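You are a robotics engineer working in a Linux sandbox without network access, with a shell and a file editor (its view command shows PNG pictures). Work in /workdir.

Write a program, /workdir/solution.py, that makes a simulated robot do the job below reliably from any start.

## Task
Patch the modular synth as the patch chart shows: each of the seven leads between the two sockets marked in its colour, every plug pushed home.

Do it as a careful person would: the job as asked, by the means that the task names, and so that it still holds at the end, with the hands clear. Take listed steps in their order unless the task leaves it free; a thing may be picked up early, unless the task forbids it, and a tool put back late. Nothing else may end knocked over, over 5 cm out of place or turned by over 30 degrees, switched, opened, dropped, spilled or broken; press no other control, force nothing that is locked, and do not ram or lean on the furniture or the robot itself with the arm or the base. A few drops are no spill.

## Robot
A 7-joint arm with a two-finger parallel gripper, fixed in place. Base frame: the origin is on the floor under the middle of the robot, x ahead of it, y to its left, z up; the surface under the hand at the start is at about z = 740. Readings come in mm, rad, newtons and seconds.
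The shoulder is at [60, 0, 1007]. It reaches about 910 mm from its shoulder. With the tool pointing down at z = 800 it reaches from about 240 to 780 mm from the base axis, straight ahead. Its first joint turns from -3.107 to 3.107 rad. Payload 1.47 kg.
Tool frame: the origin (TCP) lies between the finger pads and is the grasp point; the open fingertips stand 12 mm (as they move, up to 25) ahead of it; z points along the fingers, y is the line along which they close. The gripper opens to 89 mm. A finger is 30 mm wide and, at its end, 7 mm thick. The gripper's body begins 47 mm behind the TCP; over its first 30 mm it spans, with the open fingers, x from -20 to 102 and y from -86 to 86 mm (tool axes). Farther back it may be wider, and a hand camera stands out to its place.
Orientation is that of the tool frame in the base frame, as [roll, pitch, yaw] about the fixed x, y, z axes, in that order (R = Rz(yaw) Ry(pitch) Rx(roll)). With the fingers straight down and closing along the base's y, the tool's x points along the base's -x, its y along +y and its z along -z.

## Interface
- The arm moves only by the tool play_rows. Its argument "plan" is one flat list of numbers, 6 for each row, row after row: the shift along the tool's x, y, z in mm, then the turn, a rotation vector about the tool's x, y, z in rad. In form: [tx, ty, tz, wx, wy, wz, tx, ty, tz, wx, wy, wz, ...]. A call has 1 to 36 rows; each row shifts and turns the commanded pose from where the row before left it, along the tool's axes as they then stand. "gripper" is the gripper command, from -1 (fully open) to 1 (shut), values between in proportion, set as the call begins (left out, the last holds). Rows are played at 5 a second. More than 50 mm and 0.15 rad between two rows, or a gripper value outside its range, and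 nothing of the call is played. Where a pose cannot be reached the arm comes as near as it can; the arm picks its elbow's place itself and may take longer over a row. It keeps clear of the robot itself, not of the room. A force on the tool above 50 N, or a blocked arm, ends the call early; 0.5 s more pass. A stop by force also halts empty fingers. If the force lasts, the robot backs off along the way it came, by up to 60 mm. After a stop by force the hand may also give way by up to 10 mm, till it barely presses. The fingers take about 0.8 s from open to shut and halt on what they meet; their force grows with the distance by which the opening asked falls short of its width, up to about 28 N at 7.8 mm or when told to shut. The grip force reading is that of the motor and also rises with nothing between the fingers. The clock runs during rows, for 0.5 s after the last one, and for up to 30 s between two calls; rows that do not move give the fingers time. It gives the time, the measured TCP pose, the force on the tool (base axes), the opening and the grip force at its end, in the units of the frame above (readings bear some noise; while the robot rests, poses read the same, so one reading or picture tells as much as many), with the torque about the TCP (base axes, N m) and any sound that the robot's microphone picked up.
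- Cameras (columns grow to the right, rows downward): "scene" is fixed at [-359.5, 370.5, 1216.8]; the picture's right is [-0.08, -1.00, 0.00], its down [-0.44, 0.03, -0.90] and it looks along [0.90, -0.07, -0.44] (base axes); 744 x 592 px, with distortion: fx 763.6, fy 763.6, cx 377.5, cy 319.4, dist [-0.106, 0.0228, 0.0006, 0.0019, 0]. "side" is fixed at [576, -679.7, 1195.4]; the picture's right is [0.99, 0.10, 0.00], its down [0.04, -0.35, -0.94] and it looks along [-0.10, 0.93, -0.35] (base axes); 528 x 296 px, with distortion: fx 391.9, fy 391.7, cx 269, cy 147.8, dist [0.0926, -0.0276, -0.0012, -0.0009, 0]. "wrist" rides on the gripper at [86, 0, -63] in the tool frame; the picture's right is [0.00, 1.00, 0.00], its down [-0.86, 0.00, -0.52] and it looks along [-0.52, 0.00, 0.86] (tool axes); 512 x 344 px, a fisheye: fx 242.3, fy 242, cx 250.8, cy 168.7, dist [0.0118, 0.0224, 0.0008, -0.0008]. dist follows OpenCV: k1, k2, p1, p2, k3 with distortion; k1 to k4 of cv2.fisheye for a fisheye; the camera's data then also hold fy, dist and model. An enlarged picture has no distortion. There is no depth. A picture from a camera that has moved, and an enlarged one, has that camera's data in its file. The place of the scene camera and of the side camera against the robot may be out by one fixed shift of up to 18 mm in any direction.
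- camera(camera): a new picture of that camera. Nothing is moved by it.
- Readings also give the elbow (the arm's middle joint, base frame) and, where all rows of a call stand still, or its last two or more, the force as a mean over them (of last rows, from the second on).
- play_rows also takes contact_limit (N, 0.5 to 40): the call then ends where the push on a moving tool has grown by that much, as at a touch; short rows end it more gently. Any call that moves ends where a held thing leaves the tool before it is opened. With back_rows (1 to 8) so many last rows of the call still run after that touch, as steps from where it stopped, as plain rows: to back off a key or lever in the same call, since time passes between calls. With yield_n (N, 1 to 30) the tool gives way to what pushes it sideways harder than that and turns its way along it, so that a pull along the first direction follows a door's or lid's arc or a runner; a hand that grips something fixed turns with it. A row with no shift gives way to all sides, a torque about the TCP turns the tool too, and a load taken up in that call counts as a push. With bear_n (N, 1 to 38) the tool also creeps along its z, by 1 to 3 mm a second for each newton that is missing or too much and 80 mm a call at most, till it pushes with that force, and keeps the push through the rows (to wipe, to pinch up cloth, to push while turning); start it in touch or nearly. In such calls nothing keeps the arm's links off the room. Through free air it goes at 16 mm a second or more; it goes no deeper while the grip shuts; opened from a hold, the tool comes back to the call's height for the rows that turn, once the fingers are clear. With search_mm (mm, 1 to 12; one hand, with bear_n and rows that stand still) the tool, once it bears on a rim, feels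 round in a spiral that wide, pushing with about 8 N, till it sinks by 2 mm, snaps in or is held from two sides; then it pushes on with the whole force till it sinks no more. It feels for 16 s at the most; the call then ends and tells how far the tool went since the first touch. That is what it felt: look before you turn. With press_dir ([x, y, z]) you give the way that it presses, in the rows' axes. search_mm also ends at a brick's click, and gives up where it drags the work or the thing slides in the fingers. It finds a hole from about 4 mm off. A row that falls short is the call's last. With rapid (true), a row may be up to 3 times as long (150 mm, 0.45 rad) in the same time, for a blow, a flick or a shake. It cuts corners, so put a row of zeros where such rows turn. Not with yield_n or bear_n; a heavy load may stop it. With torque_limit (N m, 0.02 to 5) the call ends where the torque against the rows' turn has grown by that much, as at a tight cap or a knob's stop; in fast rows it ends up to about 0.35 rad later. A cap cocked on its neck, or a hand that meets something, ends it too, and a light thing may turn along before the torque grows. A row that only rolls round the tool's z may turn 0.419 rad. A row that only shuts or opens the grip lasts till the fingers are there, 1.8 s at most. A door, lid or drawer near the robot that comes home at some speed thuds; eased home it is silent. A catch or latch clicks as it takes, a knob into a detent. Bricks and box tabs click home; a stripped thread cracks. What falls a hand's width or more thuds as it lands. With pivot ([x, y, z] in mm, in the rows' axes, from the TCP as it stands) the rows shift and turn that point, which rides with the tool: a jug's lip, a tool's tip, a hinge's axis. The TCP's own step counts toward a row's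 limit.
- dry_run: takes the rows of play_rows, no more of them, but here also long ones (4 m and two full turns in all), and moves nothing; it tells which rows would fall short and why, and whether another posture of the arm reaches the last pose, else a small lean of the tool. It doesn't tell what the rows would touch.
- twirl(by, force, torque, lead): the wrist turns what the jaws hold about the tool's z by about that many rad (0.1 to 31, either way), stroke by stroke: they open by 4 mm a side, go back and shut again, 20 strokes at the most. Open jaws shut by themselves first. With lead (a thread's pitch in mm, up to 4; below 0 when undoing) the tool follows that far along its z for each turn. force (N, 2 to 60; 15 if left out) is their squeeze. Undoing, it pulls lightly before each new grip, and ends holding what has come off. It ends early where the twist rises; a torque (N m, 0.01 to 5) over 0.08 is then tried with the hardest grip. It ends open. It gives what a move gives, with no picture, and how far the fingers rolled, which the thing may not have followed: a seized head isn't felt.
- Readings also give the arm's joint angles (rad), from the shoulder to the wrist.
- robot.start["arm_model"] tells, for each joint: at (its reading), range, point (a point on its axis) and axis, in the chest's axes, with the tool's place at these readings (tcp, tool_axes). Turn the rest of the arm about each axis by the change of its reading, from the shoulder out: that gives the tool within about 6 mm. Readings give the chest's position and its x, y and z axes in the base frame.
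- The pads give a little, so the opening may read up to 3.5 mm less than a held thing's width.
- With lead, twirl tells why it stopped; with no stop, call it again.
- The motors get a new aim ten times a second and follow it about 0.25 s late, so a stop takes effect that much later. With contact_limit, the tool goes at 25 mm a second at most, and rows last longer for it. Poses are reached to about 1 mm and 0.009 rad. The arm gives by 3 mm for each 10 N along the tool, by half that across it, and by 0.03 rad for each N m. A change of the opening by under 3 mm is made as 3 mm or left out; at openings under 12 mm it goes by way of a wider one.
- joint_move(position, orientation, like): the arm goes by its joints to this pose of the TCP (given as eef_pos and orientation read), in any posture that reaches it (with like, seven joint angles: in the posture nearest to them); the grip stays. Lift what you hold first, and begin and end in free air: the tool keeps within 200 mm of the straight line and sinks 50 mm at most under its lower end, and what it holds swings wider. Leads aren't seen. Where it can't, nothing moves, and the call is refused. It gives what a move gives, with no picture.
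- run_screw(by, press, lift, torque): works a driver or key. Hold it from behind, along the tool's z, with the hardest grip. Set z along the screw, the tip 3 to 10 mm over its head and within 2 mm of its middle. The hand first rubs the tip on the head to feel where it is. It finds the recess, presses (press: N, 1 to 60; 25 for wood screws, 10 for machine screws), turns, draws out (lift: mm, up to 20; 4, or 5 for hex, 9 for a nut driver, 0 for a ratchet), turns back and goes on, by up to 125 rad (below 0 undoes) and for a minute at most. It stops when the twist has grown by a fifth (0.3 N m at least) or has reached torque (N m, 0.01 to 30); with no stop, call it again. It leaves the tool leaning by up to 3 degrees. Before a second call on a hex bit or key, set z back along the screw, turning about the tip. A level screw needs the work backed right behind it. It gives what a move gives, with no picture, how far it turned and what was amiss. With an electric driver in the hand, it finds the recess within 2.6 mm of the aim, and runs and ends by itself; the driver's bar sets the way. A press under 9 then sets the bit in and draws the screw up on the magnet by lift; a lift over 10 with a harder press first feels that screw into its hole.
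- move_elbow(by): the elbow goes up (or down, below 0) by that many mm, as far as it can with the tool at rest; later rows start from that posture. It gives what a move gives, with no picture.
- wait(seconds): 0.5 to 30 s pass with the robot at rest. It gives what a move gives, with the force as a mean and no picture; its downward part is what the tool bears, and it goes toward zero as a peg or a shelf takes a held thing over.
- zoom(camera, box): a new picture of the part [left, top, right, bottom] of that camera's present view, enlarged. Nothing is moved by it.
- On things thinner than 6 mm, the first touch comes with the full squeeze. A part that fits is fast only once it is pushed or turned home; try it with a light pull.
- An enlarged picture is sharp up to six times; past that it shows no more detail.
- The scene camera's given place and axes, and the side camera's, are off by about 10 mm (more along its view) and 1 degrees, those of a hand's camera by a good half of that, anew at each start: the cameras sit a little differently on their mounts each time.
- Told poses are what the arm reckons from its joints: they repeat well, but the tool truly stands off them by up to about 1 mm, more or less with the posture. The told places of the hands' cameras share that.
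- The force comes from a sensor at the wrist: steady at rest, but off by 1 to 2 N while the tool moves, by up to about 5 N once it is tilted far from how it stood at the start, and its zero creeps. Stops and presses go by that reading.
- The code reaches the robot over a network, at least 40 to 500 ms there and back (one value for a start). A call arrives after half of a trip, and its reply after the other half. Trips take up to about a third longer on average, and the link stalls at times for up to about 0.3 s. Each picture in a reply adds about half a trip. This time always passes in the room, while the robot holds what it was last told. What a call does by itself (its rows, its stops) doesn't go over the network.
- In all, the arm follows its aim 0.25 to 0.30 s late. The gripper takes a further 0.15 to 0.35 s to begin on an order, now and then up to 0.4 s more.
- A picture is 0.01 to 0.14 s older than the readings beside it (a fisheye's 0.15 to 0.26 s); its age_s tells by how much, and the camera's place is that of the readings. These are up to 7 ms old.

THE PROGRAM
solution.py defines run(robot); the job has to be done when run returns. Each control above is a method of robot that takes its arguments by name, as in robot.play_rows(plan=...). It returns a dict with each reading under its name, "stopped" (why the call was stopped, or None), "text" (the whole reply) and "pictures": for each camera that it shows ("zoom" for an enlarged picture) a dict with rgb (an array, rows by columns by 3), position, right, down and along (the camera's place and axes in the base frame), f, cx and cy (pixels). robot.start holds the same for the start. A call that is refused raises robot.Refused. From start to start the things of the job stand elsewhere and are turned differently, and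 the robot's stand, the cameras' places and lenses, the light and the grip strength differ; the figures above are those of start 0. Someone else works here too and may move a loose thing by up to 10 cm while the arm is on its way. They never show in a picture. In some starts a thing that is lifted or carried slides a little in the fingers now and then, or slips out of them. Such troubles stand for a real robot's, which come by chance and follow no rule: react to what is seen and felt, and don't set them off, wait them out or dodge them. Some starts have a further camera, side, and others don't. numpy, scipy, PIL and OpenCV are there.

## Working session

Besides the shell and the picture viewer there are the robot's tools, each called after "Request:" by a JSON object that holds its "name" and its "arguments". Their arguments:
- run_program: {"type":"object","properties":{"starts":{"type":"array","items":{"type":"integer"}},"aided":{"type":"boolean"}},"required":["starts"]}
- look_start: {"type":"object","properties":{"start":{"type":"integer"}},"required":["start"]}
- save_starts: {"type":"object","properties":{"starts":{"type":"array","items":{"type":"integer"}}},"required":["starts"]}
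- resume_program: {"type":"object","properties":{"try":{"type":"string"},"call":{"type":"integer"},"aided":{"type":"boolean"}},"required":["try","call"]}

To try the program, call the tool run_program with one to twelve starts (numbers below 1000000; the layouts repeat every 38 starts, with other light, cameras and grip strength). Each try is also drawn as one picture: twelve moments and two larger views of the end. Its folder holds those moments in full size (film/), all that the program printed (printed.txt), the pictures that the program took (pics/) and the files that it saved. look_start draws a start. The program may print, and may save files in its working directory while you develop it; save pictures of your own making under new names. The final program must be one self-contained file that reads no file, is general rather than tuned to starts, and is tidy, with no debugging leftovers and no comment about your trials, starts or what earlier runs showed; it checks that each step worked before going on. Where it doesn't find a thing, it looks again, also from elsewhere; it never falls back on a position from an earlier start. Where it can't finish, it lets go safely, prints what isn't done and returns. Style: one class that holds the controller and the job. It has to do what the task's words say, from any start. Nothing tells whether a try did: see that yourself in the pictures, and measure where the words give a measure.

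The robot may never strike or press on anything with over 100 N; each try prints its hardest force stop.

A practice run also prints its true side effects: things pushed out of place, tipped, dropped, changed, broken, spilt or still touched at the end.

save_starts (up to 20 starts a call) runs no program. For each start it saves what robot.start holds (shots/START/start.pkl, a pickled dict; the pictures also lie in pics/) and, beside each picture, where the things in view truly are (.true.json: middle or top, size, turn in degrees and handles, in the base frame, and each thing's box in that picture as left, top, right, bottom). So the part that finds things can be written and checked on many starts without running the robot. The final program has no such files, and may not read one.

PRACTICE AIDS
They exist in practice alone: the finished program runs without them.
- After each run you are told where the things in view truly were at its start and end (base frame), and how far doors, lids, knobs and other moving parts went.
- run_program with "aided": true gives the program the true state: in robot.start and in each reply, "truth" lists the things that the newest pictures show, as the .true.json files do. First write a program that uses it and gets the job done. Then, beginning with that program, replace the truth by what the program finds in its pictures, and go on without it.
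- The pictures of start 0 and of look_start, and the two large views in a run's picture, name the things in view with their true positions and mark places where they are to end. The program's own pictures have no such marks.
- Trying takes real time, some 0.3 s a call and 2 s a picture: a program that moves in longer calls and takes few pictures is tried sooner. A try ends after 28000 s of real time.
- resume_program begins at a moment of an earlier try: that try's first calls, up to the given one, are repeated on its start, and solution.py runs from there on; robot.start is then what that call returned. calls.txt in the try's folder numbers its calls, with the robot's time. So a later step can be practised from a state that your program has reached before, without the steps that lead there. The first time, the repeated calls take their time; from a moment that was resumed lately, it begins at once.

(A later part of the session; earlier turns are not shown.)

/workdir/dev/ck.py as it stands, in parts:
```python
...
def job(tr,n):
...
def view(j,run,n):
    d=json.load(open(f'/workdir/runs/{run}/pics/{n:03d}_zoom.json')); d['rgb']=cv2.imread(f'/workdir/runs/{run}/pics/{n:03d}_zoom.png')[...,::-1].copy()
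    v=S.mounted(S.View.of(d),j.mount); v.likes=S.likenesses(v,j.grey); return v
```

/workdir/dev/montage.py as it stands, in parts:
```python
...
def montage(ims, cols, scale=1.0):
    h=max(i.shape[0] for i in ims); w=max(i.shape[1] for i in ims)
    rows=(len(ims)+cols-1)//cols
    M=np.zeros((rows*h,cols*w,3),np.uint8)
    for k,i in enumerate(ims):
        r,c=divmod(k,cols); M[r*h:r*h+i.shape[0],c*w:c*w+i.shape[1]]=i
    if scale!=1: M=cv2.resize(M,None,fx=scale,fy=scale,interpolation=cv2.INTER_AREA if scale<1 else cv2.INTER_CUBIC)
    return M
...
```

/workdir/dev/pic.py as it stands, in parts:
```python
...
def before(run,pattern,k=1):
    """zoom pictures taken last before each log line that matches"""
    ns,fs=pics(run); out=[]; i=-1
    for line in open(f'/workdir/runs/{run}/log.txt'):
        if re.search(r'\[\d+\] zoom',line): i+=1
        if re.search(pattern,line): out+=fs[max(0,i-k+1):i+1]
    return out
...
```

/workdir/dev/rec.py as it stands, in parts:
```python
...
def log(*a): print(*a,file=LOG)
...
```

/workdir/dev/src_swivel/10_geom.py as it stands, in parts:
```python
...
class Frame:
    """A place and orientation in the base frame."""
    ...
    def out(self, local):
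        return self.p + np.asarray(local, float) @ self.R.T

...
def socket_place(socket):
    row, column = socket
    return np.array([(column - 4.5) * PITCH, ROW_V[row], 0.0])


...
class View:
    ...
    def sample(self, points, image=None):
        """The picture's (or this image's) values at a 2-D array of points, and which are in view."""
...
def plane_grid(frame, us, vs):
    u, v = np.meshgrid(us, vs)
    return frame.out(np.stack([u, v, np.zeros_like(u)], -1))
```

```bash
cd /workdir && cat dev/mk.py dev/ed.py dev/ck.py dev/rec.py dev/e6.py dev/e9.py dev/hi.sh dev/show.sh dev/pic.py dev/montage.py; ls runs | tail -20; ls; df -h . | tail -1
```

```text
import sys,glob
src=''.join(open(f).read() for f in sorted(glob.glob('/workdir/src/*.py')))
for n in sys.argv[1:]: src+='\n\n'+open(f'/workdir/dev/{n}.py').read()
compile(src,'solution.py','exec'); open('/workdir/solution.py','w').write(src); print(len(src.splitlines()),'lines')
def sub(p,a,b):
    p='/workdir/'+p; s=open(p).read(); assert s.count(a)==1,(p,a,s.count(a)); open(p,'w').write(s.replace(a,b))
def between(p,a,b,new):
    p='/workdir/'+p; s=open(p).read(); i=s.index(a); k=s.index(b,i+1) if b else len(s); open(p,'w').write(s[:i]+new+s[k:])
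import sys,json,re,numpy as np,cv2,glob,pickle,types,os
sys.path.insert(0,'/workdir/dev')
S=types.ModuleType('S'); sys.modules['S']=S
exec(''.join(open(f).read() for f in sorted(glob.glob('/workdir/src/*.py'))),S.__dict__)
np.set_printoptions(precision=2,suppress=True,linewidth=200)
def job(tr,n):
    def back(x):
        if isinstance(x,tuple) and len(x)==3 and isinstance(x[0],str) and x[0]=='@': return getattr(S,x[1])(**{k:back(v) for k,v in x[2].items()})
        if isinstance(x,dict): return {k:back(v) for k,v in x.items()}
        if isinstance(x,(list,tuple)): return type(x)(back(y) for y in x)
        return x
    j=S.Patcher.__new__(S.Patcher); j.__dict__=back(pickle.load(open(f'/workdir/runs/{tr}/ck_{n}.pkl','rb')))
    L=S.Litter()
    for c,m in j.litter.items(): L.maps[c]=np.unpackbits(m)[:L.maps[c].size].reshape(L.maps[c].shape).astype(bool)
    j.litter=L; return j
def view(j,run,n):
    d=json.load(open(f'/workdir/runs/{run}/pics/{n:03d}_zoom.json')); d['rgb']=cv2.imread(f'/workdir/runs/{run}/pics/{n:03d}_zoom.png')[...,::-1].copy()
    v=S.mounted(S.View.of(d),j.mount); v.likes=S.likenesses(v,j.grey); return v
import pickle, time, sys, os, traceback
np.set_printoptions(precision=2, suppress=True, linewidth=200)
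LOG=open('log.txt','a',buffering=1)
def log(*a): print(*a,file=LOG)
class Rec:
    """dev proxy: logs calls"""
    def __init__(s, robot, n=0):
        s._r=robot; s.start=robot.start; s.Refused=robot.Refused; s.n=n; s.t0=time.time(); s.truth=robot.start.get('truth'); s.t=robot.start.get('t',0); s.maxf=0
    def __getattr__(s, name):
        f=getattr(s._r,name)
        def call(**k):
            s.n+=1
            try: r=f(**k)
            except s.Refused as e: log(f'   [{s.n}] {name} REFUSED',str(e)[:30],np.round(k.get('like',0),1)); s.n-=1; raise
            if r.get('truth') is not None and r.get('pictures'): s.truth=r['truth']
            o={a:(np.round(b,2).tolist() if isinstance(b,(list,float)) else b) for a,b in k.items() if a not in('plan','like','orientation','position','press_dir')}
            if 'eef_pos' in r:
                s.t=r['t']
                log(f"   [{s.n} t={r['t']}] {name} {len(k.get('plan',[]))//6} {o or ''} p={r['eef_pos']} F={r['wrist_force']} w={r['gripper_width']} q={np.round(r['joint angles'],1).tolist()}", r.get('heard',''), (r['stopped'] or '')[:70], r.get('fell short',''))
            else:
                log(f"   [{s.n}] {name} {o}")
                if name=='zoom' and k['camera']=='wrist' and J[0] is not None and DISC:
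                    j=J[0]; v=View.of(r['pictures']['zoom']); R=v.frame.R@j.eye.R.T; p=v.frame.p-R@j.eye.p
                    log('   disc base',p-j.tool.p,'cam',v.frame.p-j.tool.out(j.eye.p),'rot(mrad)',1000*turn_between(j.tool.R,R),'z',j.tool.R[:,2],'x',j.tool.R[:,0])
            return r
        return call
def fmt(x):
    if isinstance(x,Plug): return f'Plug({x.p},{x.a})'
    if isinstance(x,Grip): return f'Grip({np.degrees(x.angle):.0f},{x.side},{x.along:.0f},{np.degrees(x.roll):.0f})'
    if isinstance(x,View): return 'V'
    if isinstance(x,Frame): return f'F({x.p})'
    if isinstance(x,(list,tuple)): return '['+','.join(fmt(y) for y in x[:4])+']'
    if isinstance(x,dict): return str(list(x))
    if isinstance(x,(float,np.floating)): return f'{x:.2f}'
    return str(x)
J=[None]; DISC=False
def checkpoint(tag):
    j=J[0]; d={k:v for k,v in j.__dict__.items() if k not in('robot','reply','random')}
    d['sightings']=[(replace(v,rgb=v.rgb[:,:,:0],likes=None),f) for v,f in d['sightings']]
    d['litter']={c:np.packbits(m) for c,m in j.litter.maps.items()}
    def plain(x):
        if hasattr(x,'__dataclass_fields__'): return ('@',type(x).__name__,{k:plain(v) for k,v in x.__dict__.items()})
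        if isinstance(x,dict): return {k:plain(v) for k,v in x.items()}
        if isinstance(x,(list,tuple)): return type(x)(plain(y) for y in x)
        return x
    os.makedirs('ck',exist_ok=True); pickle.dump(plain(d),open(f'ck_{j.robot.n}.pkl','wb')); log(f'CK {j.robot.n} {tag}')
def restore(robot,tr,n):
    def back(x):
        if isinstance(x,tuple) and len(x)==3 and isinstance(x[0],str) and x[0]=='@': return globals()[x[1]](**{k:back(v) for k,v in x[2].items()})
        if isinstance(x,dict): return {k:back(v) for k,v in x.items()}
        if isinstance(x,(list,tuple)): return type(x)(back(y) for y in x)
        return x
    j=Patcher.__new__(Patcher); j.__dict__=back(pickle.load(open(f'/workdir/runs/{tr}/ck_{n}.pkl','rb')))
    L=Litter()
    for c,m in j.litter.items(): L.maps[c]=np.unpackbits(m)[:L.maps[c].size].reshape(L.maps[c].shape).astype(bool)
    j.litter=L; j.robot=Rec(robot,n); j.reply=robot.start
    j.__dict__.setdefault('bias',np.zeros(3)); j.random=np.random.default_rng(1); j.__dict__.setdefault('doubt',0.0)
    J[0]=j; return j
SNAP=set()
def snap(tag,cams=('scene',)):
    j=J[0]
    for cam in cams:
        try:
            v=View.of(J[1]['pictures'][cam]); c=v.project(j.room.synth.out([0,-50,40])); s=v.focal[0]*270/np.linalg.norm(j.room.synth.p-v.frame.p)
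            H,W=v.rgb.shape[:2]
            r=j.robot.zoom(camera=cam,box=[int(max(0,c[0]-s)),int(max(0,c[1]-.8*s)),int(min(W,c[0]+s)),int(min(H,c[1]+.8*s))])
            cv2.imwrite(f'd_{j.robot.n:04d}_{tag}.jpg',r['pictures']['zoom']['rgb'][...,::-1])
        except Exception as e: log('snap failed',e)
def trace(owner,names):
    for name in names:
        def wrap(f,name=name):
            def g(*a,**k):
                args=a[1:] if owner is Patcher else a
                if owner is Patcher: log(f'> {name}',*map(fmt,args))
                try: r=f(*a,**k)
                except Failed as e: log(f'! {name} Failed: {e}'); raise
                j=J[0]
                if r is not None or name in('check_held',): log(f'< {name}',fmt(r),*(['held',fmt(j.held)] if name in('check_held',) else []))
                if name in SNAP: snap(name)
                return r
            return g
        if owner is Patcher: setattr(Patcher,name,wrap(getattr(Patcher,name)))
        else: globals()[name]=wrap(globals()[name])
trace(Patcher,'find_synth read_patch calibrate survey locate plugs_near grasp release hoist lay_down close_on handy_spot lay_out tug let_go best_grip take check_held bring aim socket_in set_in push_home plug_in approach_to sight_synth'.split())
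trace(None,['fit_plug','fit_rims'])
def near(tag,point,r=70):
    j=J[0]; v=View.of(J[1]['pictures']['scene']); c=v.project(point); s=max(45,v.focal[0]*r/np.linalg.norm(point-v.frame.p))
    H,W=v.rgb.shape[:2]
    a=j.robot.zoom(camera='scene',box=[int(max(0,c[0]-s)),int(max(0,c[1]-.8*s)),int(min(W,c[0]+s)),int(min(H,c[1]+.8*s))])['pictures']['zoom']['rgb']
    cv2.imwrite(f'n_{j.robot.n:04d}_{tag}.jpg',a[...,::-1])
def here(robot,tr,ck,n,start):
    j=restore(robot,tr,ck); j.robot.n=n; J.append(pickle.load(open(f'/workdir/shots/{start}/start.pkl','rb')))
    j.note(j.robot.wait(seconds=0.5)); return j
def run(robot):
    j=Patcher(Rec(robot)); J[0]=j; J.append(robot.start)
    SNAP.update('grasp bring push_home tug let_go'.split())
    try:
        j.prepare(); checkpoint('prepared')
        for colour in lead_order(j.patch):
            j.patch_lead(colour,2); print(colour,[int(s in j.seated) for s in j.patch[colour]],round(j.robot.t),end='; '); checkpoint(colour)
            if not set(j.patch[colour])<=set(j.room.plugs): break
    except Exception as e: print(repr(e)); log(traceback.format_exc())
def run(robot):
    j=here(robot,'028_start0',34,128,0)
    j.held=Plug(np.array([-13.26,0,28.21]),unit([-.97,0,.26]))
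    place=j.room.synth.out(socket_place((1,5)))+UP*110
    def go(lean,cam):
        goal=j.holding_at(place,leaning(cam,np.radians(lean)))
        q,c=j.chain.postures([goal],j.joints,1.0)
        try:
            j.note(j.robot.joint_move(position=goal.p.tolist(),orientation=Rotation.from_matrix(goal.R).as_euler('xyz').tolist(),like=q[0].tolist())); print(lean,'ok',q[0].round(1),j.joints.round(1))
        except robot.Refused as e: print(lean,'REF',q[0].round(1))
    for lean in range(10,76,6): go(lean,0.85)
    for lean in range(64,-16,-20): go(lean,0.85)
    for lean in range(0,76,15):
        j.follow(glide(j.tool,j.holding_at(place,leaning(0.85,np.radians(lean))))); print(lean,'rows',j.joints.round(1),j.reply['t'])
#!/bin/bash
# hi.sh RUN [from-pattern] [n]: high-level log
awk -v pat="${2:-CK .* prepared}" '$0~pat{f=1} f' /workdir/runs/$1/log.txt | awk '
/^   \[[0-9]+ t=/{match($0,/[0-9]+/); n=substr($0,RSTART,RLENGTH); if($0~/thud|click|force on the tool (rose|above|went)|blocked|left the/) print "  ",n,substr($0,length($0)-60); next}
/REFUSED/{if(n!=last) print "   REF",n,substr($0,length($0)-38); last=n; next}
/^(! |CK |> (let_go|tug|lay_down|survey|push_home|set_in)|< (best_grip|approach_to|plugs_near|push_home|handy_spot|fit_rims))/{print n,$0}' | sed -e 's/  */ /g; s/,\[V,V\]//g; s/Plug//g; s/\.\([0-9]\)[0-9]\([] ]\)/.\1\2/g; s/fit_rims.*,\([0-9.]*\)\]$/rims \1/' | cut -c1-150 | awk '/rims/{r=r" "$NF; next} {if(r){print "   rims"r; r=""} print}' | head -${3:-60}
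#!/bin/bash
# show.sh RUN [from] [n]
grep -v -e "zoom {" -e "^ *File" -e '\^\^' /workdir/runs/$1/log.txt | sed -e "s/play_rows/r/; s/'contact_limit'/lim/; s/stopped in row \([0-9]*\).*/STOP\1/; s/  */ /g; s/'gripper'/g/; s/'bear_n'/bear/; s/, 'yield_n': 1//; s/, / /g" | { if [ -z "$Q" ]; then sed -e 's/ q=\[[^]]*\]//'; else cat; fi; } | cut -c1-160 | tail -n +${2:-1} | head -${3:-200}
"""pic(run, n): the zoom picture of logged call n"""
import re,glob
def pics(run):
    ns=[int(m.group(1)) for m in re.finditer(r'\[(\d+)\] zoom',open(f'/workdir/runs/{run}/log.txt').read())]
    fs=sorted(glob.glob(f'/workdir/runs/{run}/pics/*_zoom.png'),key=lambda f:int(f.split('/')[-1].split('_')[0]))
    return ns,fs
def before(run,pattern,k=1):
    """zoom pictures taken last before each log line that matches"""
    ns,fs=pics(run); out=[]; i=-1
    for line in open(f'/workdir/runs/{run}/log.txt'):
        if re.search(r'\[\d+\] zoom',line): i+=1
        if re.search(pattern,line): out+=fs[max(0,i-k+1):i+1]
    return out
if __name__=='__main__':
    import sys; print(' '.join(f for run in sys.argv[3:] for f in before(run,sys.argv[1],int(sys.argv[2]))))
import sys, cv2, numpy as np
def montage(ims, cols, scale=1.0):
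    h=max(i.shape[0] for i in ims); w=max(i.shape[1] for i in ims)
    rows=(len(ims)+cols-1)//cols
    M=np.zeros((rows*h,cols*w,3),np.uint8)
    for k,i in enumerate(ims):
        r,c=divmod(k,cols); M[r*h:r*h+i.shape[0],c*w:c*w+i.shape[1]]=i
    if scale!=1: M=cv2.resize(M,None,fx=scale,fy=scale,interpolation=cv2.INTER_AREA if scale<1 else cv2.INTER_CUBIC)
    return M
if __name__=='__main__':
    out,cols,scale=sys.argv[1],int(sys.argv[2]),float(sys.argv[3])
    ims=[]
    for f in sys.argv[4:]:
        i=cv2.imread(f); cv2.putText(i,f[-32:],(3,14),0,0.45,(0,255,255),1); ims.append(i)
    cv2.imwrite(out,montage(ims,cols,scale))
024_start1
025_start0
025_start1
025_start5
025_start8
026_start0
026_start1
026_start5
026_start8
027_start0
027_start1
027_start5
027_start8
028_start0
028_start8
029_start0
030_start0
030_start1
030_start12
030_start8
dev
pics
runs
shots
solution.py
src
start0
/dev/vda        252G  2.7G   79G   4% /
```

View /workdir/start0/pics/000_scene.png

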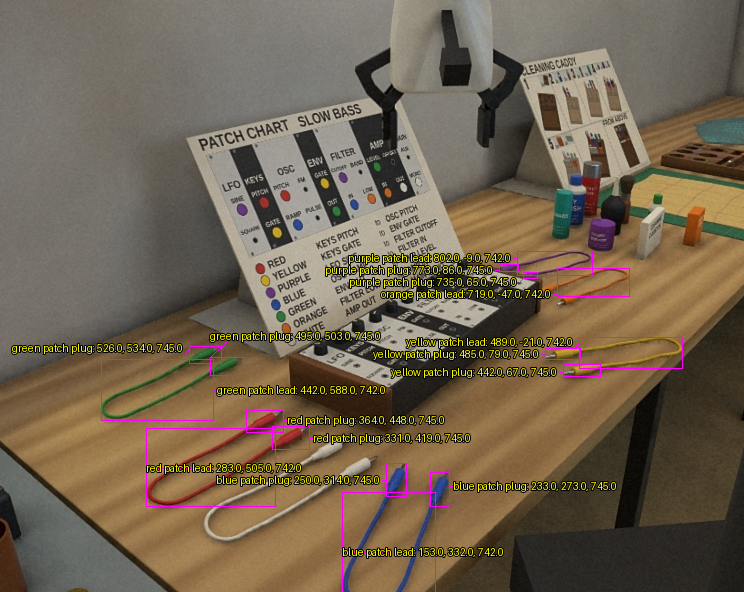

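```bash
cd /workdir && ls runs/030_start0 | head -50; bash dev/hi.sh 030_start0 'CK .* prepared' 70; tail -3 runs/030_start0/calls.txt
```

```text
calls.txt
ck
ck_156.pkl
ck_34.pkl
ck_429.pkl
d_0049_grasp.jpg
d_0075_grasp.jpg
d_0088_bring.jpg
d_0110_push_home.jpg
d_0127_grasp.jpg
d_0136_bring.jpg
d_0156_push_home.jpg
d_0173_grasp.jpg
d_0200_grasp.jpg
d_0212_bring.jpg
d_0231_push_home.jpg
d_0267_grasp.jpg
d_0290_grasp.jpg
d_0313_grasp.jpg
d_0322_bring.jpg
d_0334_let_go.jpg
d_0349_grasp.jpg
d_0372_grasp.jpg
d_0395_grasp.jpg
d_0418_grasp.jpg
d_0429_let_go.jpg
film
film.png
log.txt
pics
printed.txt
solution.py
 CK 34 prepared
39 < plugs_near [[([730.1 74.9 745.4],[-0.4 0.8 0.0])],[([768.6 96.4 745.4],[-0.5 0.8 0.0])]]
39 < best_grip [([730.1 74.9 745.4],[-0.4 0.8 0.0]),Grip(89,-1,27,0)]
50 > lay_down purple
50 < handy_spot ([616.2 -6.1 745.6],[ 0.8 -0.5 0. ])
65 < plugs_near [[([614.8 -6.7 745.2],[ 0.7 -0.6 -0.1 ])]]
65 < best_grip [([614.8 -6.7 745.2],[ 0.7 -0.6 -0.1 ]),Grip(75,-1,28,0)]
   rims 1.1
76 < approach_to [1.03,[-0.0 0.8 0.5 2.7 -0.4 -1.3 -0.5]]
87 > set_in purple [1,0] 1.03
   rims 1.9 2.0 1.6
97 > push_home [395.4 345.0 793.1] 9.69
109 < push_home True
118 < plugs_near [[([359.0 219.2 748.2],[-0.2 -0.7 -0.6])]]
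118 < best_grip [([359.0 219.2 748.2],[-0.2 -0.7 -0.6]),Grip(75,-1,28,0)]
   rims 1.1
128 < approach_to [0.85,[-0.0 0.7 0.1 2.5 -0.7 -1.2 -0.2]]
 REF 132 ng [ 0.1 0.3 0. 2.7 -0.7 -0.9 -0.1]
135 > set_in purple [1,5] 0.85
   rims 1.9 2.0 1.7
144 > push_home [527.5 230.0 792.9] 10.28
155 < push_home True
155 CK 156 purple
163 < plugs_near [[([371.6 440.4 745.2],[ 0.6 -0.7 0. ])],[([338.9 411.0 745.2 ],[ 0.6 -0.7 0. ])]]
163 < best_grip [([338.9 411.0 745.2 ],[ 0.6 -0.7 0. ]),Grip(89,-1,27,0)]
174 > lay_down red
174 < handy_spot ([189.1 234.5 745.6],[-0.8 0.5 0. ])
190 < plugs_near [[([188.7 230.2 745.2],[-0.9 0.0 -0.1])]]
190 < best_grip [([188.7 230.2 745.2],[-0.9 0.0 -0.1]),Grip(75,-1,28,0)]
   rims 1.0
201 < approach_to [0.85,[-0.1 0.9 0.5 2.7 -0.3 -1.3 -0.6 ]]
 REF 209 ng [ 0.2 0.5 0.2 2.8 -0.4 -1.3 -0.2]
211 > set_in red [1,2] 0.85
   rims 1.9 1.9 1.6
220 > push_home [448.1 299.2 792.8] 9.49
230 < push_home True
242 < plugs_near []
242 > survey [[0,-120],[-290,-10],[290,-10]]
257 < plugs_near [[([312.7 303.6 744. ],[-0.6 -0.6 -0.4])]]
257 < best_grip [([312.7 303.6 744. ],[-0.6 -0.6 -0.4]),Grip(75,-1,20,0)]
268 > lay_down red
268 < handy_spot ([273.3 194.1 745.6],[-1. 0. 0.])
280 < plugs_near [[([277.6 181.0 745.1],[-0.7 -0.6 -0. ])]]
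280 < best_grip [([277.6 181.0 745.1],[-0.7 -0.6 -0. ]),Grip(89,-1,27,0)]
291 > lay_down red
291 < handy_spot ([302.0 135.8 745.6],[-0.5 -0.8 0. ])
303 < plugs_near [[([316.6 147.9 745.0],[-0.4 -0.9 -0. ])]]
303 < best_grip [([316.6 147.9 745.0],[-0.4 -0.9 -0. ]),Grip(75,-1,28,8)]
   rims 1.1
314 < approach_to [1.03,[-0.1 0.8 0.4 2.6 -0.6 -1.3 -0.5]]
321 > set_in red [1,1] 1.03
321 ! socket_in Failed: no socket is seen
321 ! aim Failed: no socket is seen
321 ! set_in Failed: no socket is seen
321 ! plug_in Failed: no socket is seen
321 > let_go red
321 > lay_down red
321 < handy_spot ([386.2 95.4 745.6],[-0. -1. 0.])
 REF 326 ng [ 0.4 -0.3 0.1 2.8 -0.4 0.5 -0.7]
339 < plugs_near [[([405.9 168.9 745.2],[-0.4 -0.8 -0.1])]]
339 < best_grip [([405.9 168.9 745.2],[-0.4 -0.8 -0.1]),Grip(89,1,27,0)]
350 > lay_down red
350 < handy_spot ([324.6 116.0 745.6],[-0.5 -0.8 0. ])
362 < plugs_near [[([375.5 175.8 745.0],[-0.6 -0.7 -0.0])]]
362 < best_grip [([375.5 175.8 745.0],[-0.6 -0.7 -0.0]),Grip(105,1,4,0)]
373 > lay_down red
373 < handy_spot ([386.2 95.4 745.6],[-0. -1. 0.])
385 < plugs_near [[([408.6 165.3 745.0],[-0.4 -0.9 -0.1])]]
385 < best_grip [([408.6 165.3 745.0],[-0.4 -0.9 -0.1]),Grip(89,1,27,0)]
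396 > lay_down red
427 652.2 s play_rows
428 653.9 s play_rows
429 654.2 s zoom
```

```bash
cd /workdir && python3 dev/montage.py /tmp/m.png 3 0.7 runs/030_start0/d_0110* runs/030_start0/d_0156* runs/030_start0/d_0231* runs/030_start0/d_0322* runs/030_start1/d_*push_home.jpg | head; ls -la /tmp/m.png
```

```text
-rw-r--r-- 1 agent agent 2347599 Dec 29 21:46 /tmp/m.png
```

View /tmp/m.png

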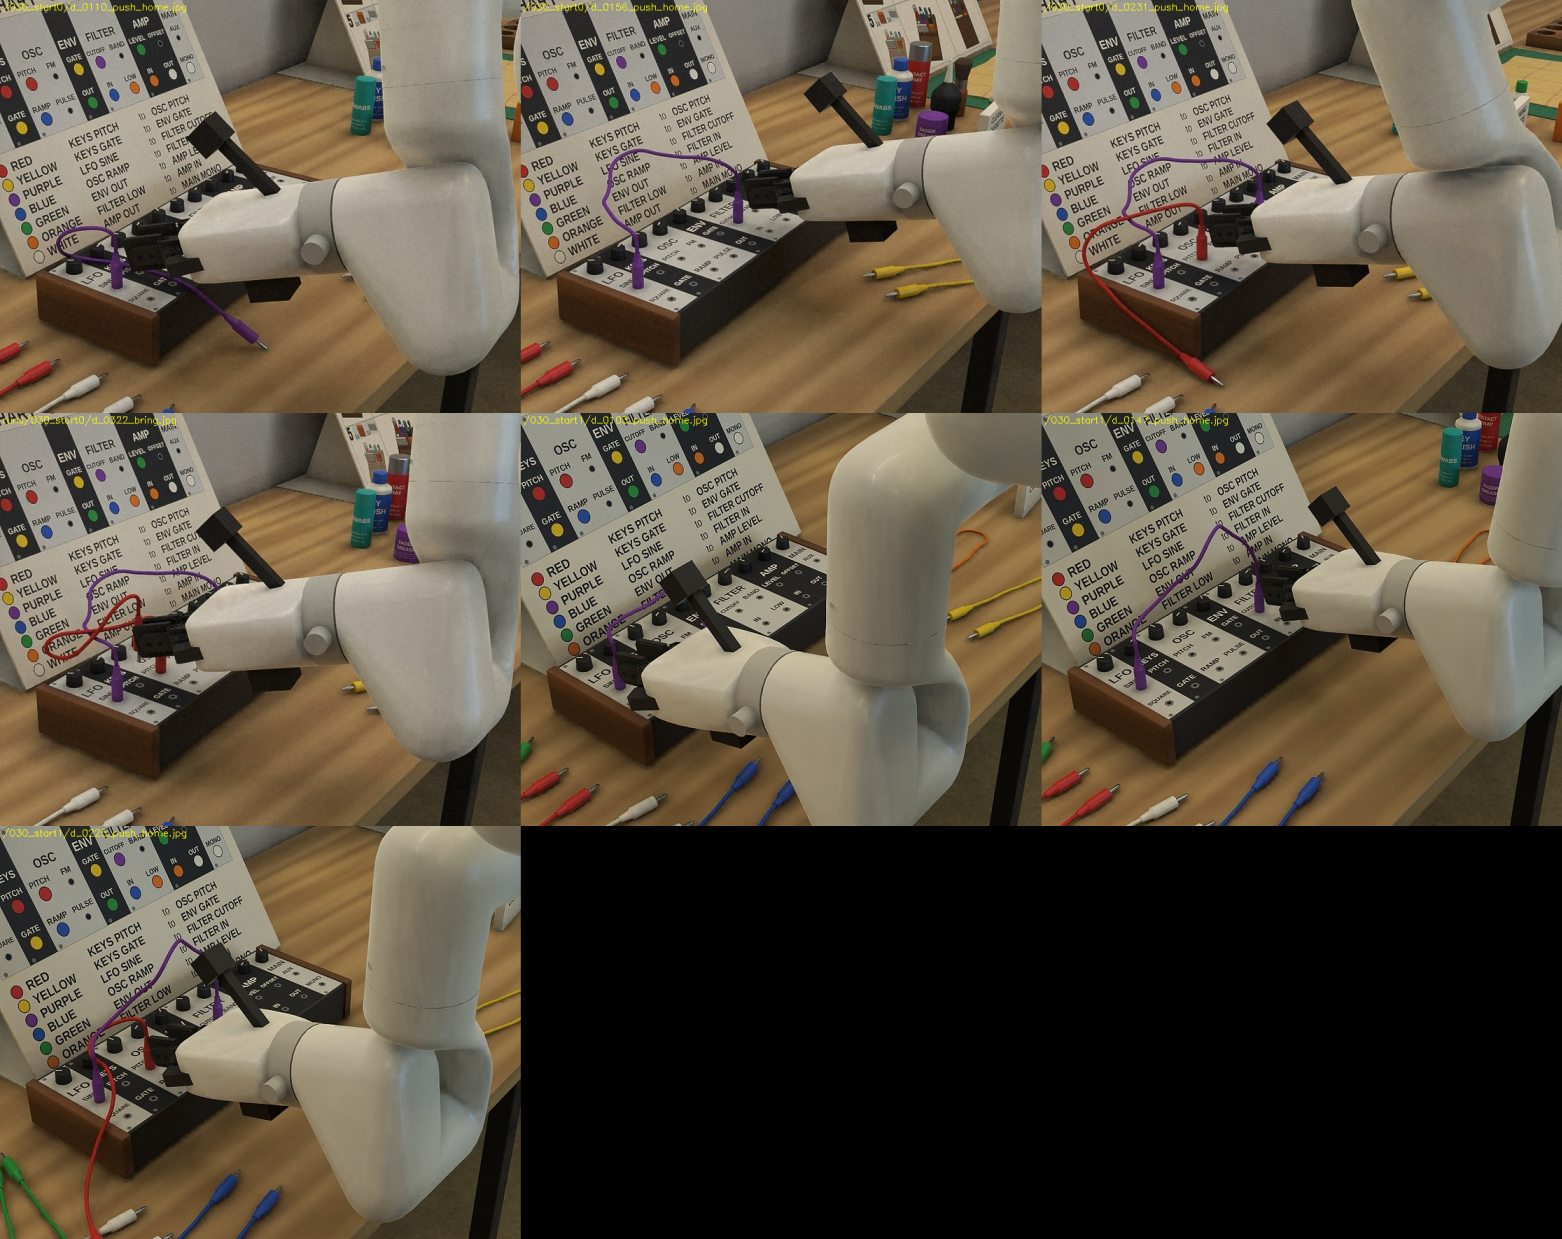

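```bash
cd /workdir && python3 dev/montage.py /tmp/m.png 4 0.55 $(python3 dev/pic.py '> socket_in' 1 030_start0 030_start1) ; python3 dev/pic.py '> socket_in' 1 030_start0 030_start1; grep -A1 '> socket_in' runs/030_start0/log.txt | cut -c1-200
```

```text
/workdir/runs/030_start0/pics/110_zoom.png /workdir/runs/030_start0/pics/113_zoom.png /workdir/runs/030_start0/pics/170_zoom.png /workdir/runs/030_start0/pics/173_zoom.png /workdir/runs/030_start0/pics/254_zoom.png /workdir/runs/030_start0/pics/257_zoom.png /workdir/runs/030_start0/pics/372_zoom.png /workdir/runs/030_start1/pics/105_zoom.png /workdir/runs/030_start1/pics/108_zoom.png /workdir/runs/030_start1/pics/157_zoom.png /workdir/runs/030_start1/pics/160_zoom.png /workdir/runs/030_start1/pics/240_zoom.png /workdir/runs/030_start1/pics/243_zoom.png /workdir/runs/030_start1/pics/290_zoom.png
> socket_in V [1,0] 15
< socket_in [[395.55 345.08 793.18],[(1, 0)]]
--
> socket_in V [1,0] 5
< socket_in [[395.43 345.03 793.17],[(1, 1)]]
--
> socket_in V [1,5] 15
< socket_in [[527.4  229.87 793.18],[(1, 5)]]
--
> socket_in V [1,5] 5
< socket_in [[527.55 230.08 792.94],[(1, 4), (1, 5), (1, 6)]]
--
> socket_in V [1,2] 15
< socket_in [[448.26 299.29 792.31],[(0, 2), (1, 2)]]
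--
> socket_in V [1,2] 5
< socket_in [[448.15 299.23 792.87],[(1, 1), (1, 2), (1, 3)]]
--
> socket_in V [1,1] 15
! socket_in Failed: no socket is seen
```

View /tmp/m.png

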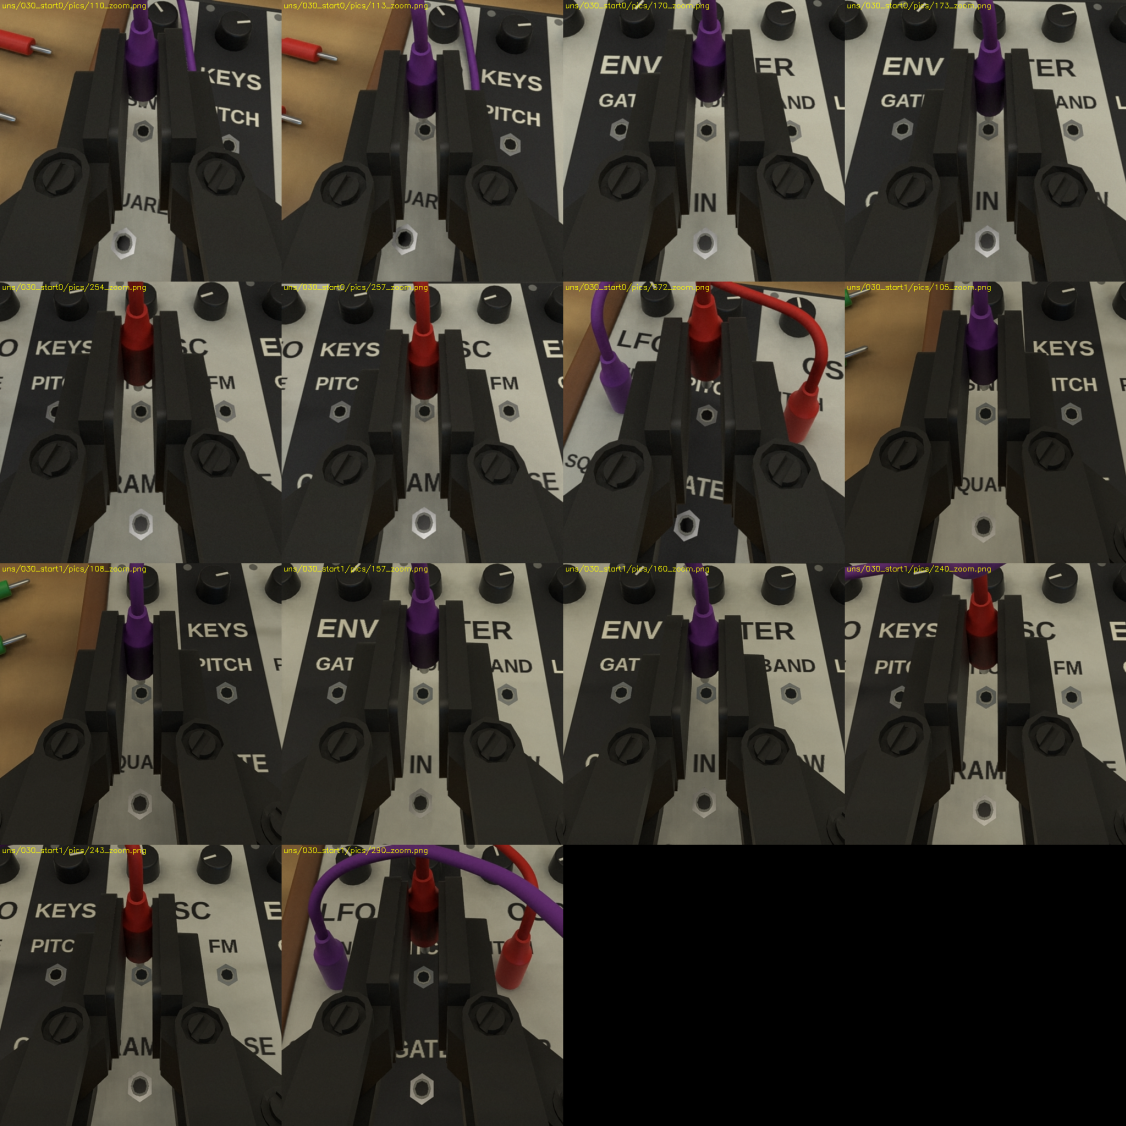

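```bash
cd /workdir && cat > dev/t8.py <<'E'
from ck import *
import pic
from S import *
def dbg(view,grey,place,radius=5.2):
    cell=0.25; span=np.arange(-21,22)*cell; window=np.hypot(*np.meshgrid(span,span))<radius
    for _ in range(6):
        patch,valid=view.sample(plane_grid(place,span,span),grey)
        patch=cv2.GaussianBlur(patch,(0,0),1.2)
        dv,du=np.gradient(patch+patch[::-1,::-1],cell)
        odd=(patch-patch[::-1,::-1])[window]
        step=np.linalg.lstsq(np.column_stack([du[window],dv[window]]),-odd,rcond=None)[0]
        place=Frame(place.out(np.r_[np.clip(step,-.4,.4),0]),place.R)
    return place.p,odd.std()/patch[window].std(),np.abs(step).max(),patch
tiles=[]
for run in ['030_start0','030_start1','030_start12','030_start8']:
    ck=int(re.search(r'CK (\d+) prepared',open(f'/workdir/runs/{run}/log.txt').read()).group(1)); j=job(run,ck)
    socks=[eval(m) for m in re.findall(r'> socket_in V (\[.*\])',open(f'/workdir/runs/{run}/log.txt').read())]
    for f,s in zip(pic.before(run,'> socket_in',1),socks):
        v=view(j,run,int(f.split('/')[-1].split('_')[0])); grey=np.sqrt(v.rgb.astype(np.float32).mean(-1)); sy=j.room.synth
        p0=sy.out(socket_place(s)); out=[]
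        for r in (5.2,3.4):
            p,o,st,patch=dbg(v,grey,Frame(p0,sy.R),r); out.append(f'{((p-p0)@sy.R)[:2]} odd {o:.2f} st {st:.2f}')
        span=np.arange(-32,33)*.25; pa=v.sample(plane_grid(Frame(p0,sy.R),span,-span),grey)[0]
        tiles.append(cv2.resize(np.clip(pa*18,0,255).astype(np.uint8),None,fx=2,fy=2))
        print(run[4:],s,*out,'contrast %.2f'%(patch[np.abs(np.hypot(*np.mgrid[-21:22,-21:22])*.25-3)<.6].mean()-patch[np.hypot(*np.mgrid[-21:22,-21:22])*.25<1.6].mean()))
from montage import montage
cv2.imwrite('/tmp/m.png',montage([cv2.cvtColor(t,cv2.COLOR_GRAY2BGR) for t in tiles],8))
E
cd dev && python3 t8.py
```

```text
start0 [1, 0] [ 0.18 -0.4 ] odd 0.14 st 0.00 [ 0.19 -0.37] odd 0.12 st 0.00 contrast 5.08
start0 [1, 0] [ 0.09 -0.63] odd 0.50 st 0.00 [ 0.17 -0.56] odd 0.14 st 0.00 contrast 4.83
start0 [1, 5] [ 0.27 -0.35] odd 0.20 st 0.00 [ 0.27 -0.31] odd 0.12 st 0.00 contrast 5.09
start0 [1, 5] [ 0.24 -0.22] odd 0.40 st 0.00 [ 0.23 -0.2 ] odd 0.11 st 0.00 contrast 4.57
start0 [1, 2] [-0.06 -0.52] odd 0.30 st 0.00 [-0.02 -0.46] odd 0.12 st 0.00 contrast 4.77
start0 [1, 2] [-0.07 -0.44] odd 0.35 st 0.00 [-0.04 -0.39] odd 0.13 st 0.00 contrast 4.52
start0 [1, 1] [ 0.15 -0.62] odd 0.13 st 0.00 [ 0.13 -0.63] odd 0.11 st 0.00 contrast 5.40
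start1 [1, 0] [-0.14 -0.8 ] odd 0.22 st 0.00 [-0.11 -0.77] odd 0.09 st 0.00 contrast 4.67
start1 [1, 0] [-0.18 -0.88] odd 0.39 st 0.00 [-0.13 -0.86] odd 0.11 st 0.00 contrast 4.33
start1 [1, 5] [-0.25 -0.72] odd 0.15 st 0.00 [-0.25 -0.68] odd 0.08 st 0.00 contrast 4.70
start1 [1, 5] [-0.23 -0.5 ] odd 0.25 st 0.00 [-0.21 -0.48] odd 0.12 st 0.00 contrast 4.33
start1 [1, 2] [-0.3  -0.67] odd 0.36 st 0.00 [-0.25 -0.65] odd 0.11 st 0.00 contrast 4.65
start1 [1, 2] [-0.22 -0.86] odd 0.72 st 0.00 [-0.12 -0.81] odd 0.09 st 0.00 contrast 4.27
start1 [1, 1] [-0.11 -0.94] odd 0.22 st 0.00 [-0.13 -0.87] odd 0.12 st 0.00 contrast 4.53
start12 [1, 5] [-0.08 -0.66] odd 0.22 st 0.00 [-0.08 -0.61] odd 0.13 st 0.00 contrast 5.07
start12 [1, 5] [ 0.09 -0.58] odd 0.92 st 0.00 [-0.02 -0.54] odd 0.25 st 0.00 contrast 4.73
start12 [1, 0] [-0.01 -0.24] odd 0.18 st 0.00 [-0.02 -0.21] odd 0.09 st 0.00 contrast 5.40
start12 [1, 0] [-0.04 -0.25] odd 0.20 st 0.00 [-0.05 -0.22] odd 0.09 st 0.00 contrast 5.42
start12 [1, 2] [ 0.31 -0.31] odd 0.10 st 0.00 [ 0.31 -0.29] odd 0.08 st 0.00 contrast 4.99
start12 [1, 2] [ 0.11 -0.67] odd 0.81 st 0.00 [ 0.09 -0.6 ] odd 0.13 st 0.00 contrast 4.48
start8 [1, 5] [ 0.16 -0.54] odd 0.22 st 0.00 [ 0.2  -0.52] odd 0.13 st 0.00 contrast 5.15
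start8 [1, 5] [ 0.31 -0.5 ] odd 0.39 st 0.00 [ 0.35 -0.45] odd 0.18 st 0.00 contrast 4.81
start8 [1, 0] [ 0.27 -0.68] odd 0.17 st 0.00 [ 0.28 -0.68] odd 0.18 st 0.00 contrast 4.73
start8 [1, 0] [ 0.46 -0.6 ] odd 0.35 st 0.00 [ 0.47 -0.55] odd 0.20 st 0.00 contrast 4.34
```

View /tmp/m.png

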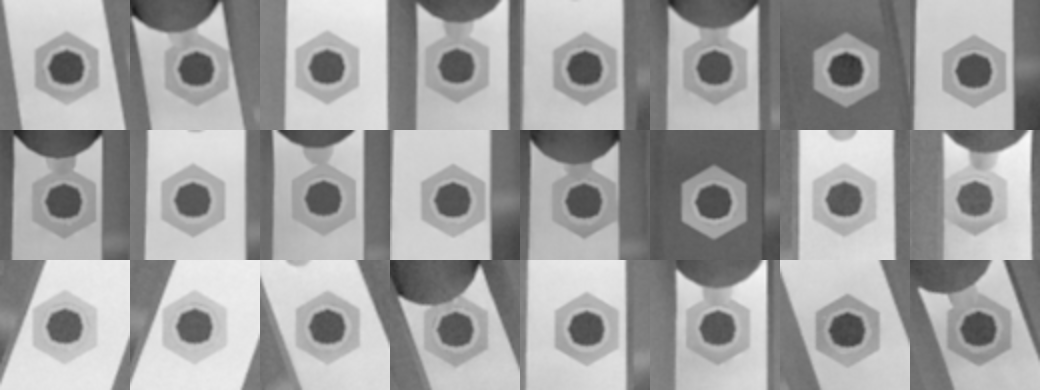

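```bash
cd /workdir && bash dev/hi.sh 030_start8 'CK .* purple' 50; echo; bash dev/hi.sh 030_start12 'CK .* purple' 50; cat dev/t5.py
```

```text
 CK 156 purple
165 < plugs_near [[([522.9 72.4 745.2],[-0.1 -0.9 0. ])],[([479.2 77.8 745.3],[-0.1 -0.9 0. ])]]
165 < best_grip [([479.2 77.8 745.3],[-0.1 -0.9 0. ]),Grip(89,1,27,0)]
176 > lay_down red
176 < handy_spot ([320.4 87.5 745.8],[0. 1. 0.])
192 < plugs_near [[([329.5 77.8 745.0],[0.7 0.6 0. ])]]
192 < best_grip [([329.5 77.8 745.0],[0.7 0.6 0. ]),Grip(75,-1,28,0)]
 REF 192 ng [-0.6 -1.1 1. 3. 1.2 1.1 1.2]
192 ! grasp Failed: there is no clear way
192 ! take Failed: there is no clear way
192 ! plug_in Failed: there is no clear way
192 > let_go red
201 < plugs_near [[([328.5 76.9 745.3],[0.7 0.6 0.0])]]
201 < best_grip [([328.5 76.9 745.3],[0.7 0.6 0.0]),Grip(75,-1,28,0)]
 REF 201 ng [-0.7 -1.1 1. 3. 1.2 1.1 1.3]
201 ! grasp Failed: there is no clear way
201 ! take Failed: there is no clear way
201 ! plug_in Failed: there is no clear way
201 > let_go red
204 CK 205 red

 CK 140 purple
150 < plugs_near [[([457.9 144.0 745.1],[ 0.3 -0.9 -0. ])],[([415.9 130.5 745.1],[ 0.3 -0.9 -0. ])]]
150 < best_grip [([415.9 130.5 745.1],[ 0.3 -0.9 -0. ]),Grip(89,1,27,0)]
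161 > lay_down red
161 < handy_spot ([ 270.8 -411.7 745.7],[-0. -1. 0.])
178 < plugs_near [[([ 272.1 -409.8 745. ],[ 0.0 -0.9 -0.1])]]
178 < best_grip [([ 272.1 -409.8 745. ],[ 0.0 -0.9 -0.1]),Grip(75,-1,28,0)]
   rims 1.1
189 < approach_to [0.29,[-1.1 0.8 0.2 2.8 -1.0 -1.2 -0.5]]
202 > set_in red [1,2] 0.29
   rims 1.9 1.8 1.5
213 > push_home [434.2 -62.9 793.2] 11.75
226 < push_home True
235 < plugs_near [[([333.0 -7.4 749.4],[-0.6 -0.2 -0.6])]]
235 < best_grip [([333.0 -7.4 749.4],[-0.6 -0.2 -0.6]),Grip(75,-1,28,35)]
235 ! grasp Failed: there is no clear way
235 ! take Failed: there is no clear way
235 ! plug_in Failed: there is no clear way
235 > let_go red
244 < plugs_near [[([333.4 -7. 749.2],[-0.7 -0.2 -0.6])]]
244 < best_grip [([333.4 -7. 749.2],[-0.7 -0.2 -0.6]),Grip(75,-1,28,35)]
244 ! grasp Failed: there is no clear way
244 ! take Failed: there is no clear way
244 ! plug_in Failed: there is no clear way
244 > let_go red
247 CK 248 red
from ck import *
import time
C=pickle.load(open('/workdir/dev/coarse.pkl','rb'))
seq=[(1,0),(1,5),(1,1),(1,2),(1,4),(0,1),(1,7),(0,4),(0,2),(0,5),(0,6),(0,7),(0,8),(0,9)]
def multi(ch,poses):
    p,R=S.stacked(poses); b=np.arctan2(p[:,1],p[:,0]-60); seeds=[]
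    for q5,q6,q7 in ((0,-.8,0),(1.4,1.4,-1.6),(-1.4,1.4,1.6),(1.4,1.4,1.6),(-1.4,1.4,-1.6),(1.4,-1.2,-1.4),(-1.4,-1.2,1.4),(2.5,1.4,-2.5),(-2.5,1.4,2.5)):
        s=np.tile([0,0.3,0,2.2,q5,q6,q7],(len(p),1)).astype(float); s[:,0]=b; seeds.append(s)
    q,ok=ch.solve(np.vstack([p]*len(seeds)),np.vstack([R]*len(seeds)),np.vstack(seeds),50)
    return q.reshape(len(seeds),-1,7),ok.reshape(len(seeds),-1)
lean=np.radians(float(sys.argv[1]))
sides=np.arange(-70,71,10)
for s in map(int,sys.argv[2:]):
    d=pickle.load(open(f'/workdir/shots/{s}/start.pkl','rb')); ch=S.Chain.of(d); syn=S.Frame(*C[s])
    room=S.Room(syn,S.chart_frame(syn,0,220,0),ch.points[0])
    print('start',s,syn.p,np.degrees(S.bearing_of(syn.R[:,1])-S.bearing_of(syn.p)).round())
    for sock in ((1,0),(1,4),(0,4),(0,9)):
        place=syn.out(S.socket_place(sock))
        poses=[]
        for a in sides:
            R=S.leaning(S.bearing_of(syn.R[:,1])+np.radians(a),lean)
            poses.append(S.Frame(place+S.UP*8-R@np.array([-15,0,21]),R))
        q,ok=multi(ch,poses); Q=q.reshape(-1,7)
        pl,fa,pts,_=ch.forward(Q); sph=S.link_spheres(pts,pl)
        gap=np.minimum(room.distance(sph),sph[...,2]-740).min(1)-58
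        cost=np.where(ok.ravel()&(gap>0),ch.strain(Q)[0],99).reshape(ok.shape)
        k=cost.argmin(0); c=cost.min(0); b=c.argmin()
        print(sock,' '.join(f'{x:4.1f}' if x<99 else '  - ' for x in c),q[k[b],b])
```

```bash
cd /workdir && grep -n -A22 'best_grip .Plug(.329.5' runs/030_start8/log.txt | cut -c1-170 | head -30; grep -B6 'best_grip .Plug(.329.5' runs/030_start8/log.txt | cut -c1-200 | head -8; grep -h REFUSED runs/0[23]*/log.txt | sed 's/.*REFUSED//' | cut -c1-40 | sort | uniq -c | sort -rn | cut -c1-30 | uniq -f1 | head -5; grep -i -m3 refus runs/030_start8/calls.txt runs/030_start8/printed.txt
```

```text
354:< best_grip [Plug([329.59  77.84 745.07],[0.77 0.64 0.  ]),Grip(75,-1,28,0)]
355-> grasp red Plug([329.59  77.84 745.07],[0.77 0.64 0.  ]) Grip(75,-1,28,0)
356-   [194] joint_move REFUSED it found no way there; nothing [-0.6 -1.1  1.   3.   1.2  1.1  1.2]
357-   [194] joint_move REFUSED it found no way there; nothing [-0.6 -1.2  1.   3.   1.3  1.1  1.4]
358-   [194] joint_move REFUSED it found no way there; nothing [-0.6 -1.1  0.9  3.   1.1  1.1  1. ]
359-   [194] joint_move REFUSED it found no way there; nothing [-0.7 -1.2  1.1  3.1  1.3  1.2  1.6]
360-   [194] joint_move REFUSED it found no way there; nothing [-0.5 -1.1  0.9  3.   1.1  1.   0.8]
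361-   [194] joint_move REFUSED it found no way there; nothing [-0.6 -1.1  1.   3.   1.2  1.1  1.2]
362-   [194] joint_move REFUSED it found no way there; nothing [-0.6 -1.2  1.   3.   1.3  1.1  1.4]
363-   [194] joint_move REFUSED it found no way there; nothing [-0.6 -1.1  0.9  3.   1.1  1.1  1. ]
364-   [194] joint_move REFUSED it found no way there; nothing [-0.7 -1.2  1.1  3.1  1.3  1.2  1.6]
365-   [194] joint_move REFUSED it found no way there; nothing [-0.5 -1.1  0.9  3.   1.1  1.   0.8]
366-   [194] joint_move REFUSED it found no way there; nothing [-0.6 -1.6  0.5  3.   0.9  1.4  1.7]
367-   [194] joint_move REFUSED it found no way there; nothing [-0.6 -1.5  0.7  3.1  1.   1.4  1.7]
368-   [194] joint_move REFUSED it found no way there; nothing [-0.6 -1.7  0.5  2.9  0.9  1.4  1.7]
369-   [194] joint_move REFUSED it found no way there; nothing [-0.6 -1.4  0.9  3.1  1.2  1.3  1.7]
370-   [194] joint_move REFUSED it found no way there; nothing [-0.7 -1.8  0.4  2.9  0.8  1.4  1.7]
371-! grasp Failed: there is no clear way
372-! take Failed: there is no clear way
373-! plug_in Failed: there is no clear way
374-> let_go red
375-> release
376-   [194 t=257.1] play_rows 3  p=[328.4, 75.6, 940.2] F=[0.0, 0.0, -0.7] w=22.0 q=[0.9, -0.8, -0.5, 2.7, -0.4, 1.2, -2.5]   
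   [193] zoom {'camera': 'wrist', 'box': [130, 30, 361, 191]}
< fit_plug [Plug([329.73  78.14 745.84],[0.74 0.66 0.14]),1.00]
< fit_plug [Plug([329.59  77.84 745.07],[0.77 0.64 0.  ]),1.00]
< plugs_near [[Plug([329.59  77.84 745.07],[0.77 0.64 0.  ]),[V,V]]]
< locate [[Plug([329.59  77.84 745.07],[0.77 0.64 0.  ]),[V,V]]]
> best_grip red [[Plug([329.59  77.84 745.07],[0.77 0.64 0.  ]),[V,V]]]
< best_grip [Plug([329.59  77.84 745.07],[0.77 0.64 0.  ]),Grip(75,-1,28,0)]
     51  it found no way there
```

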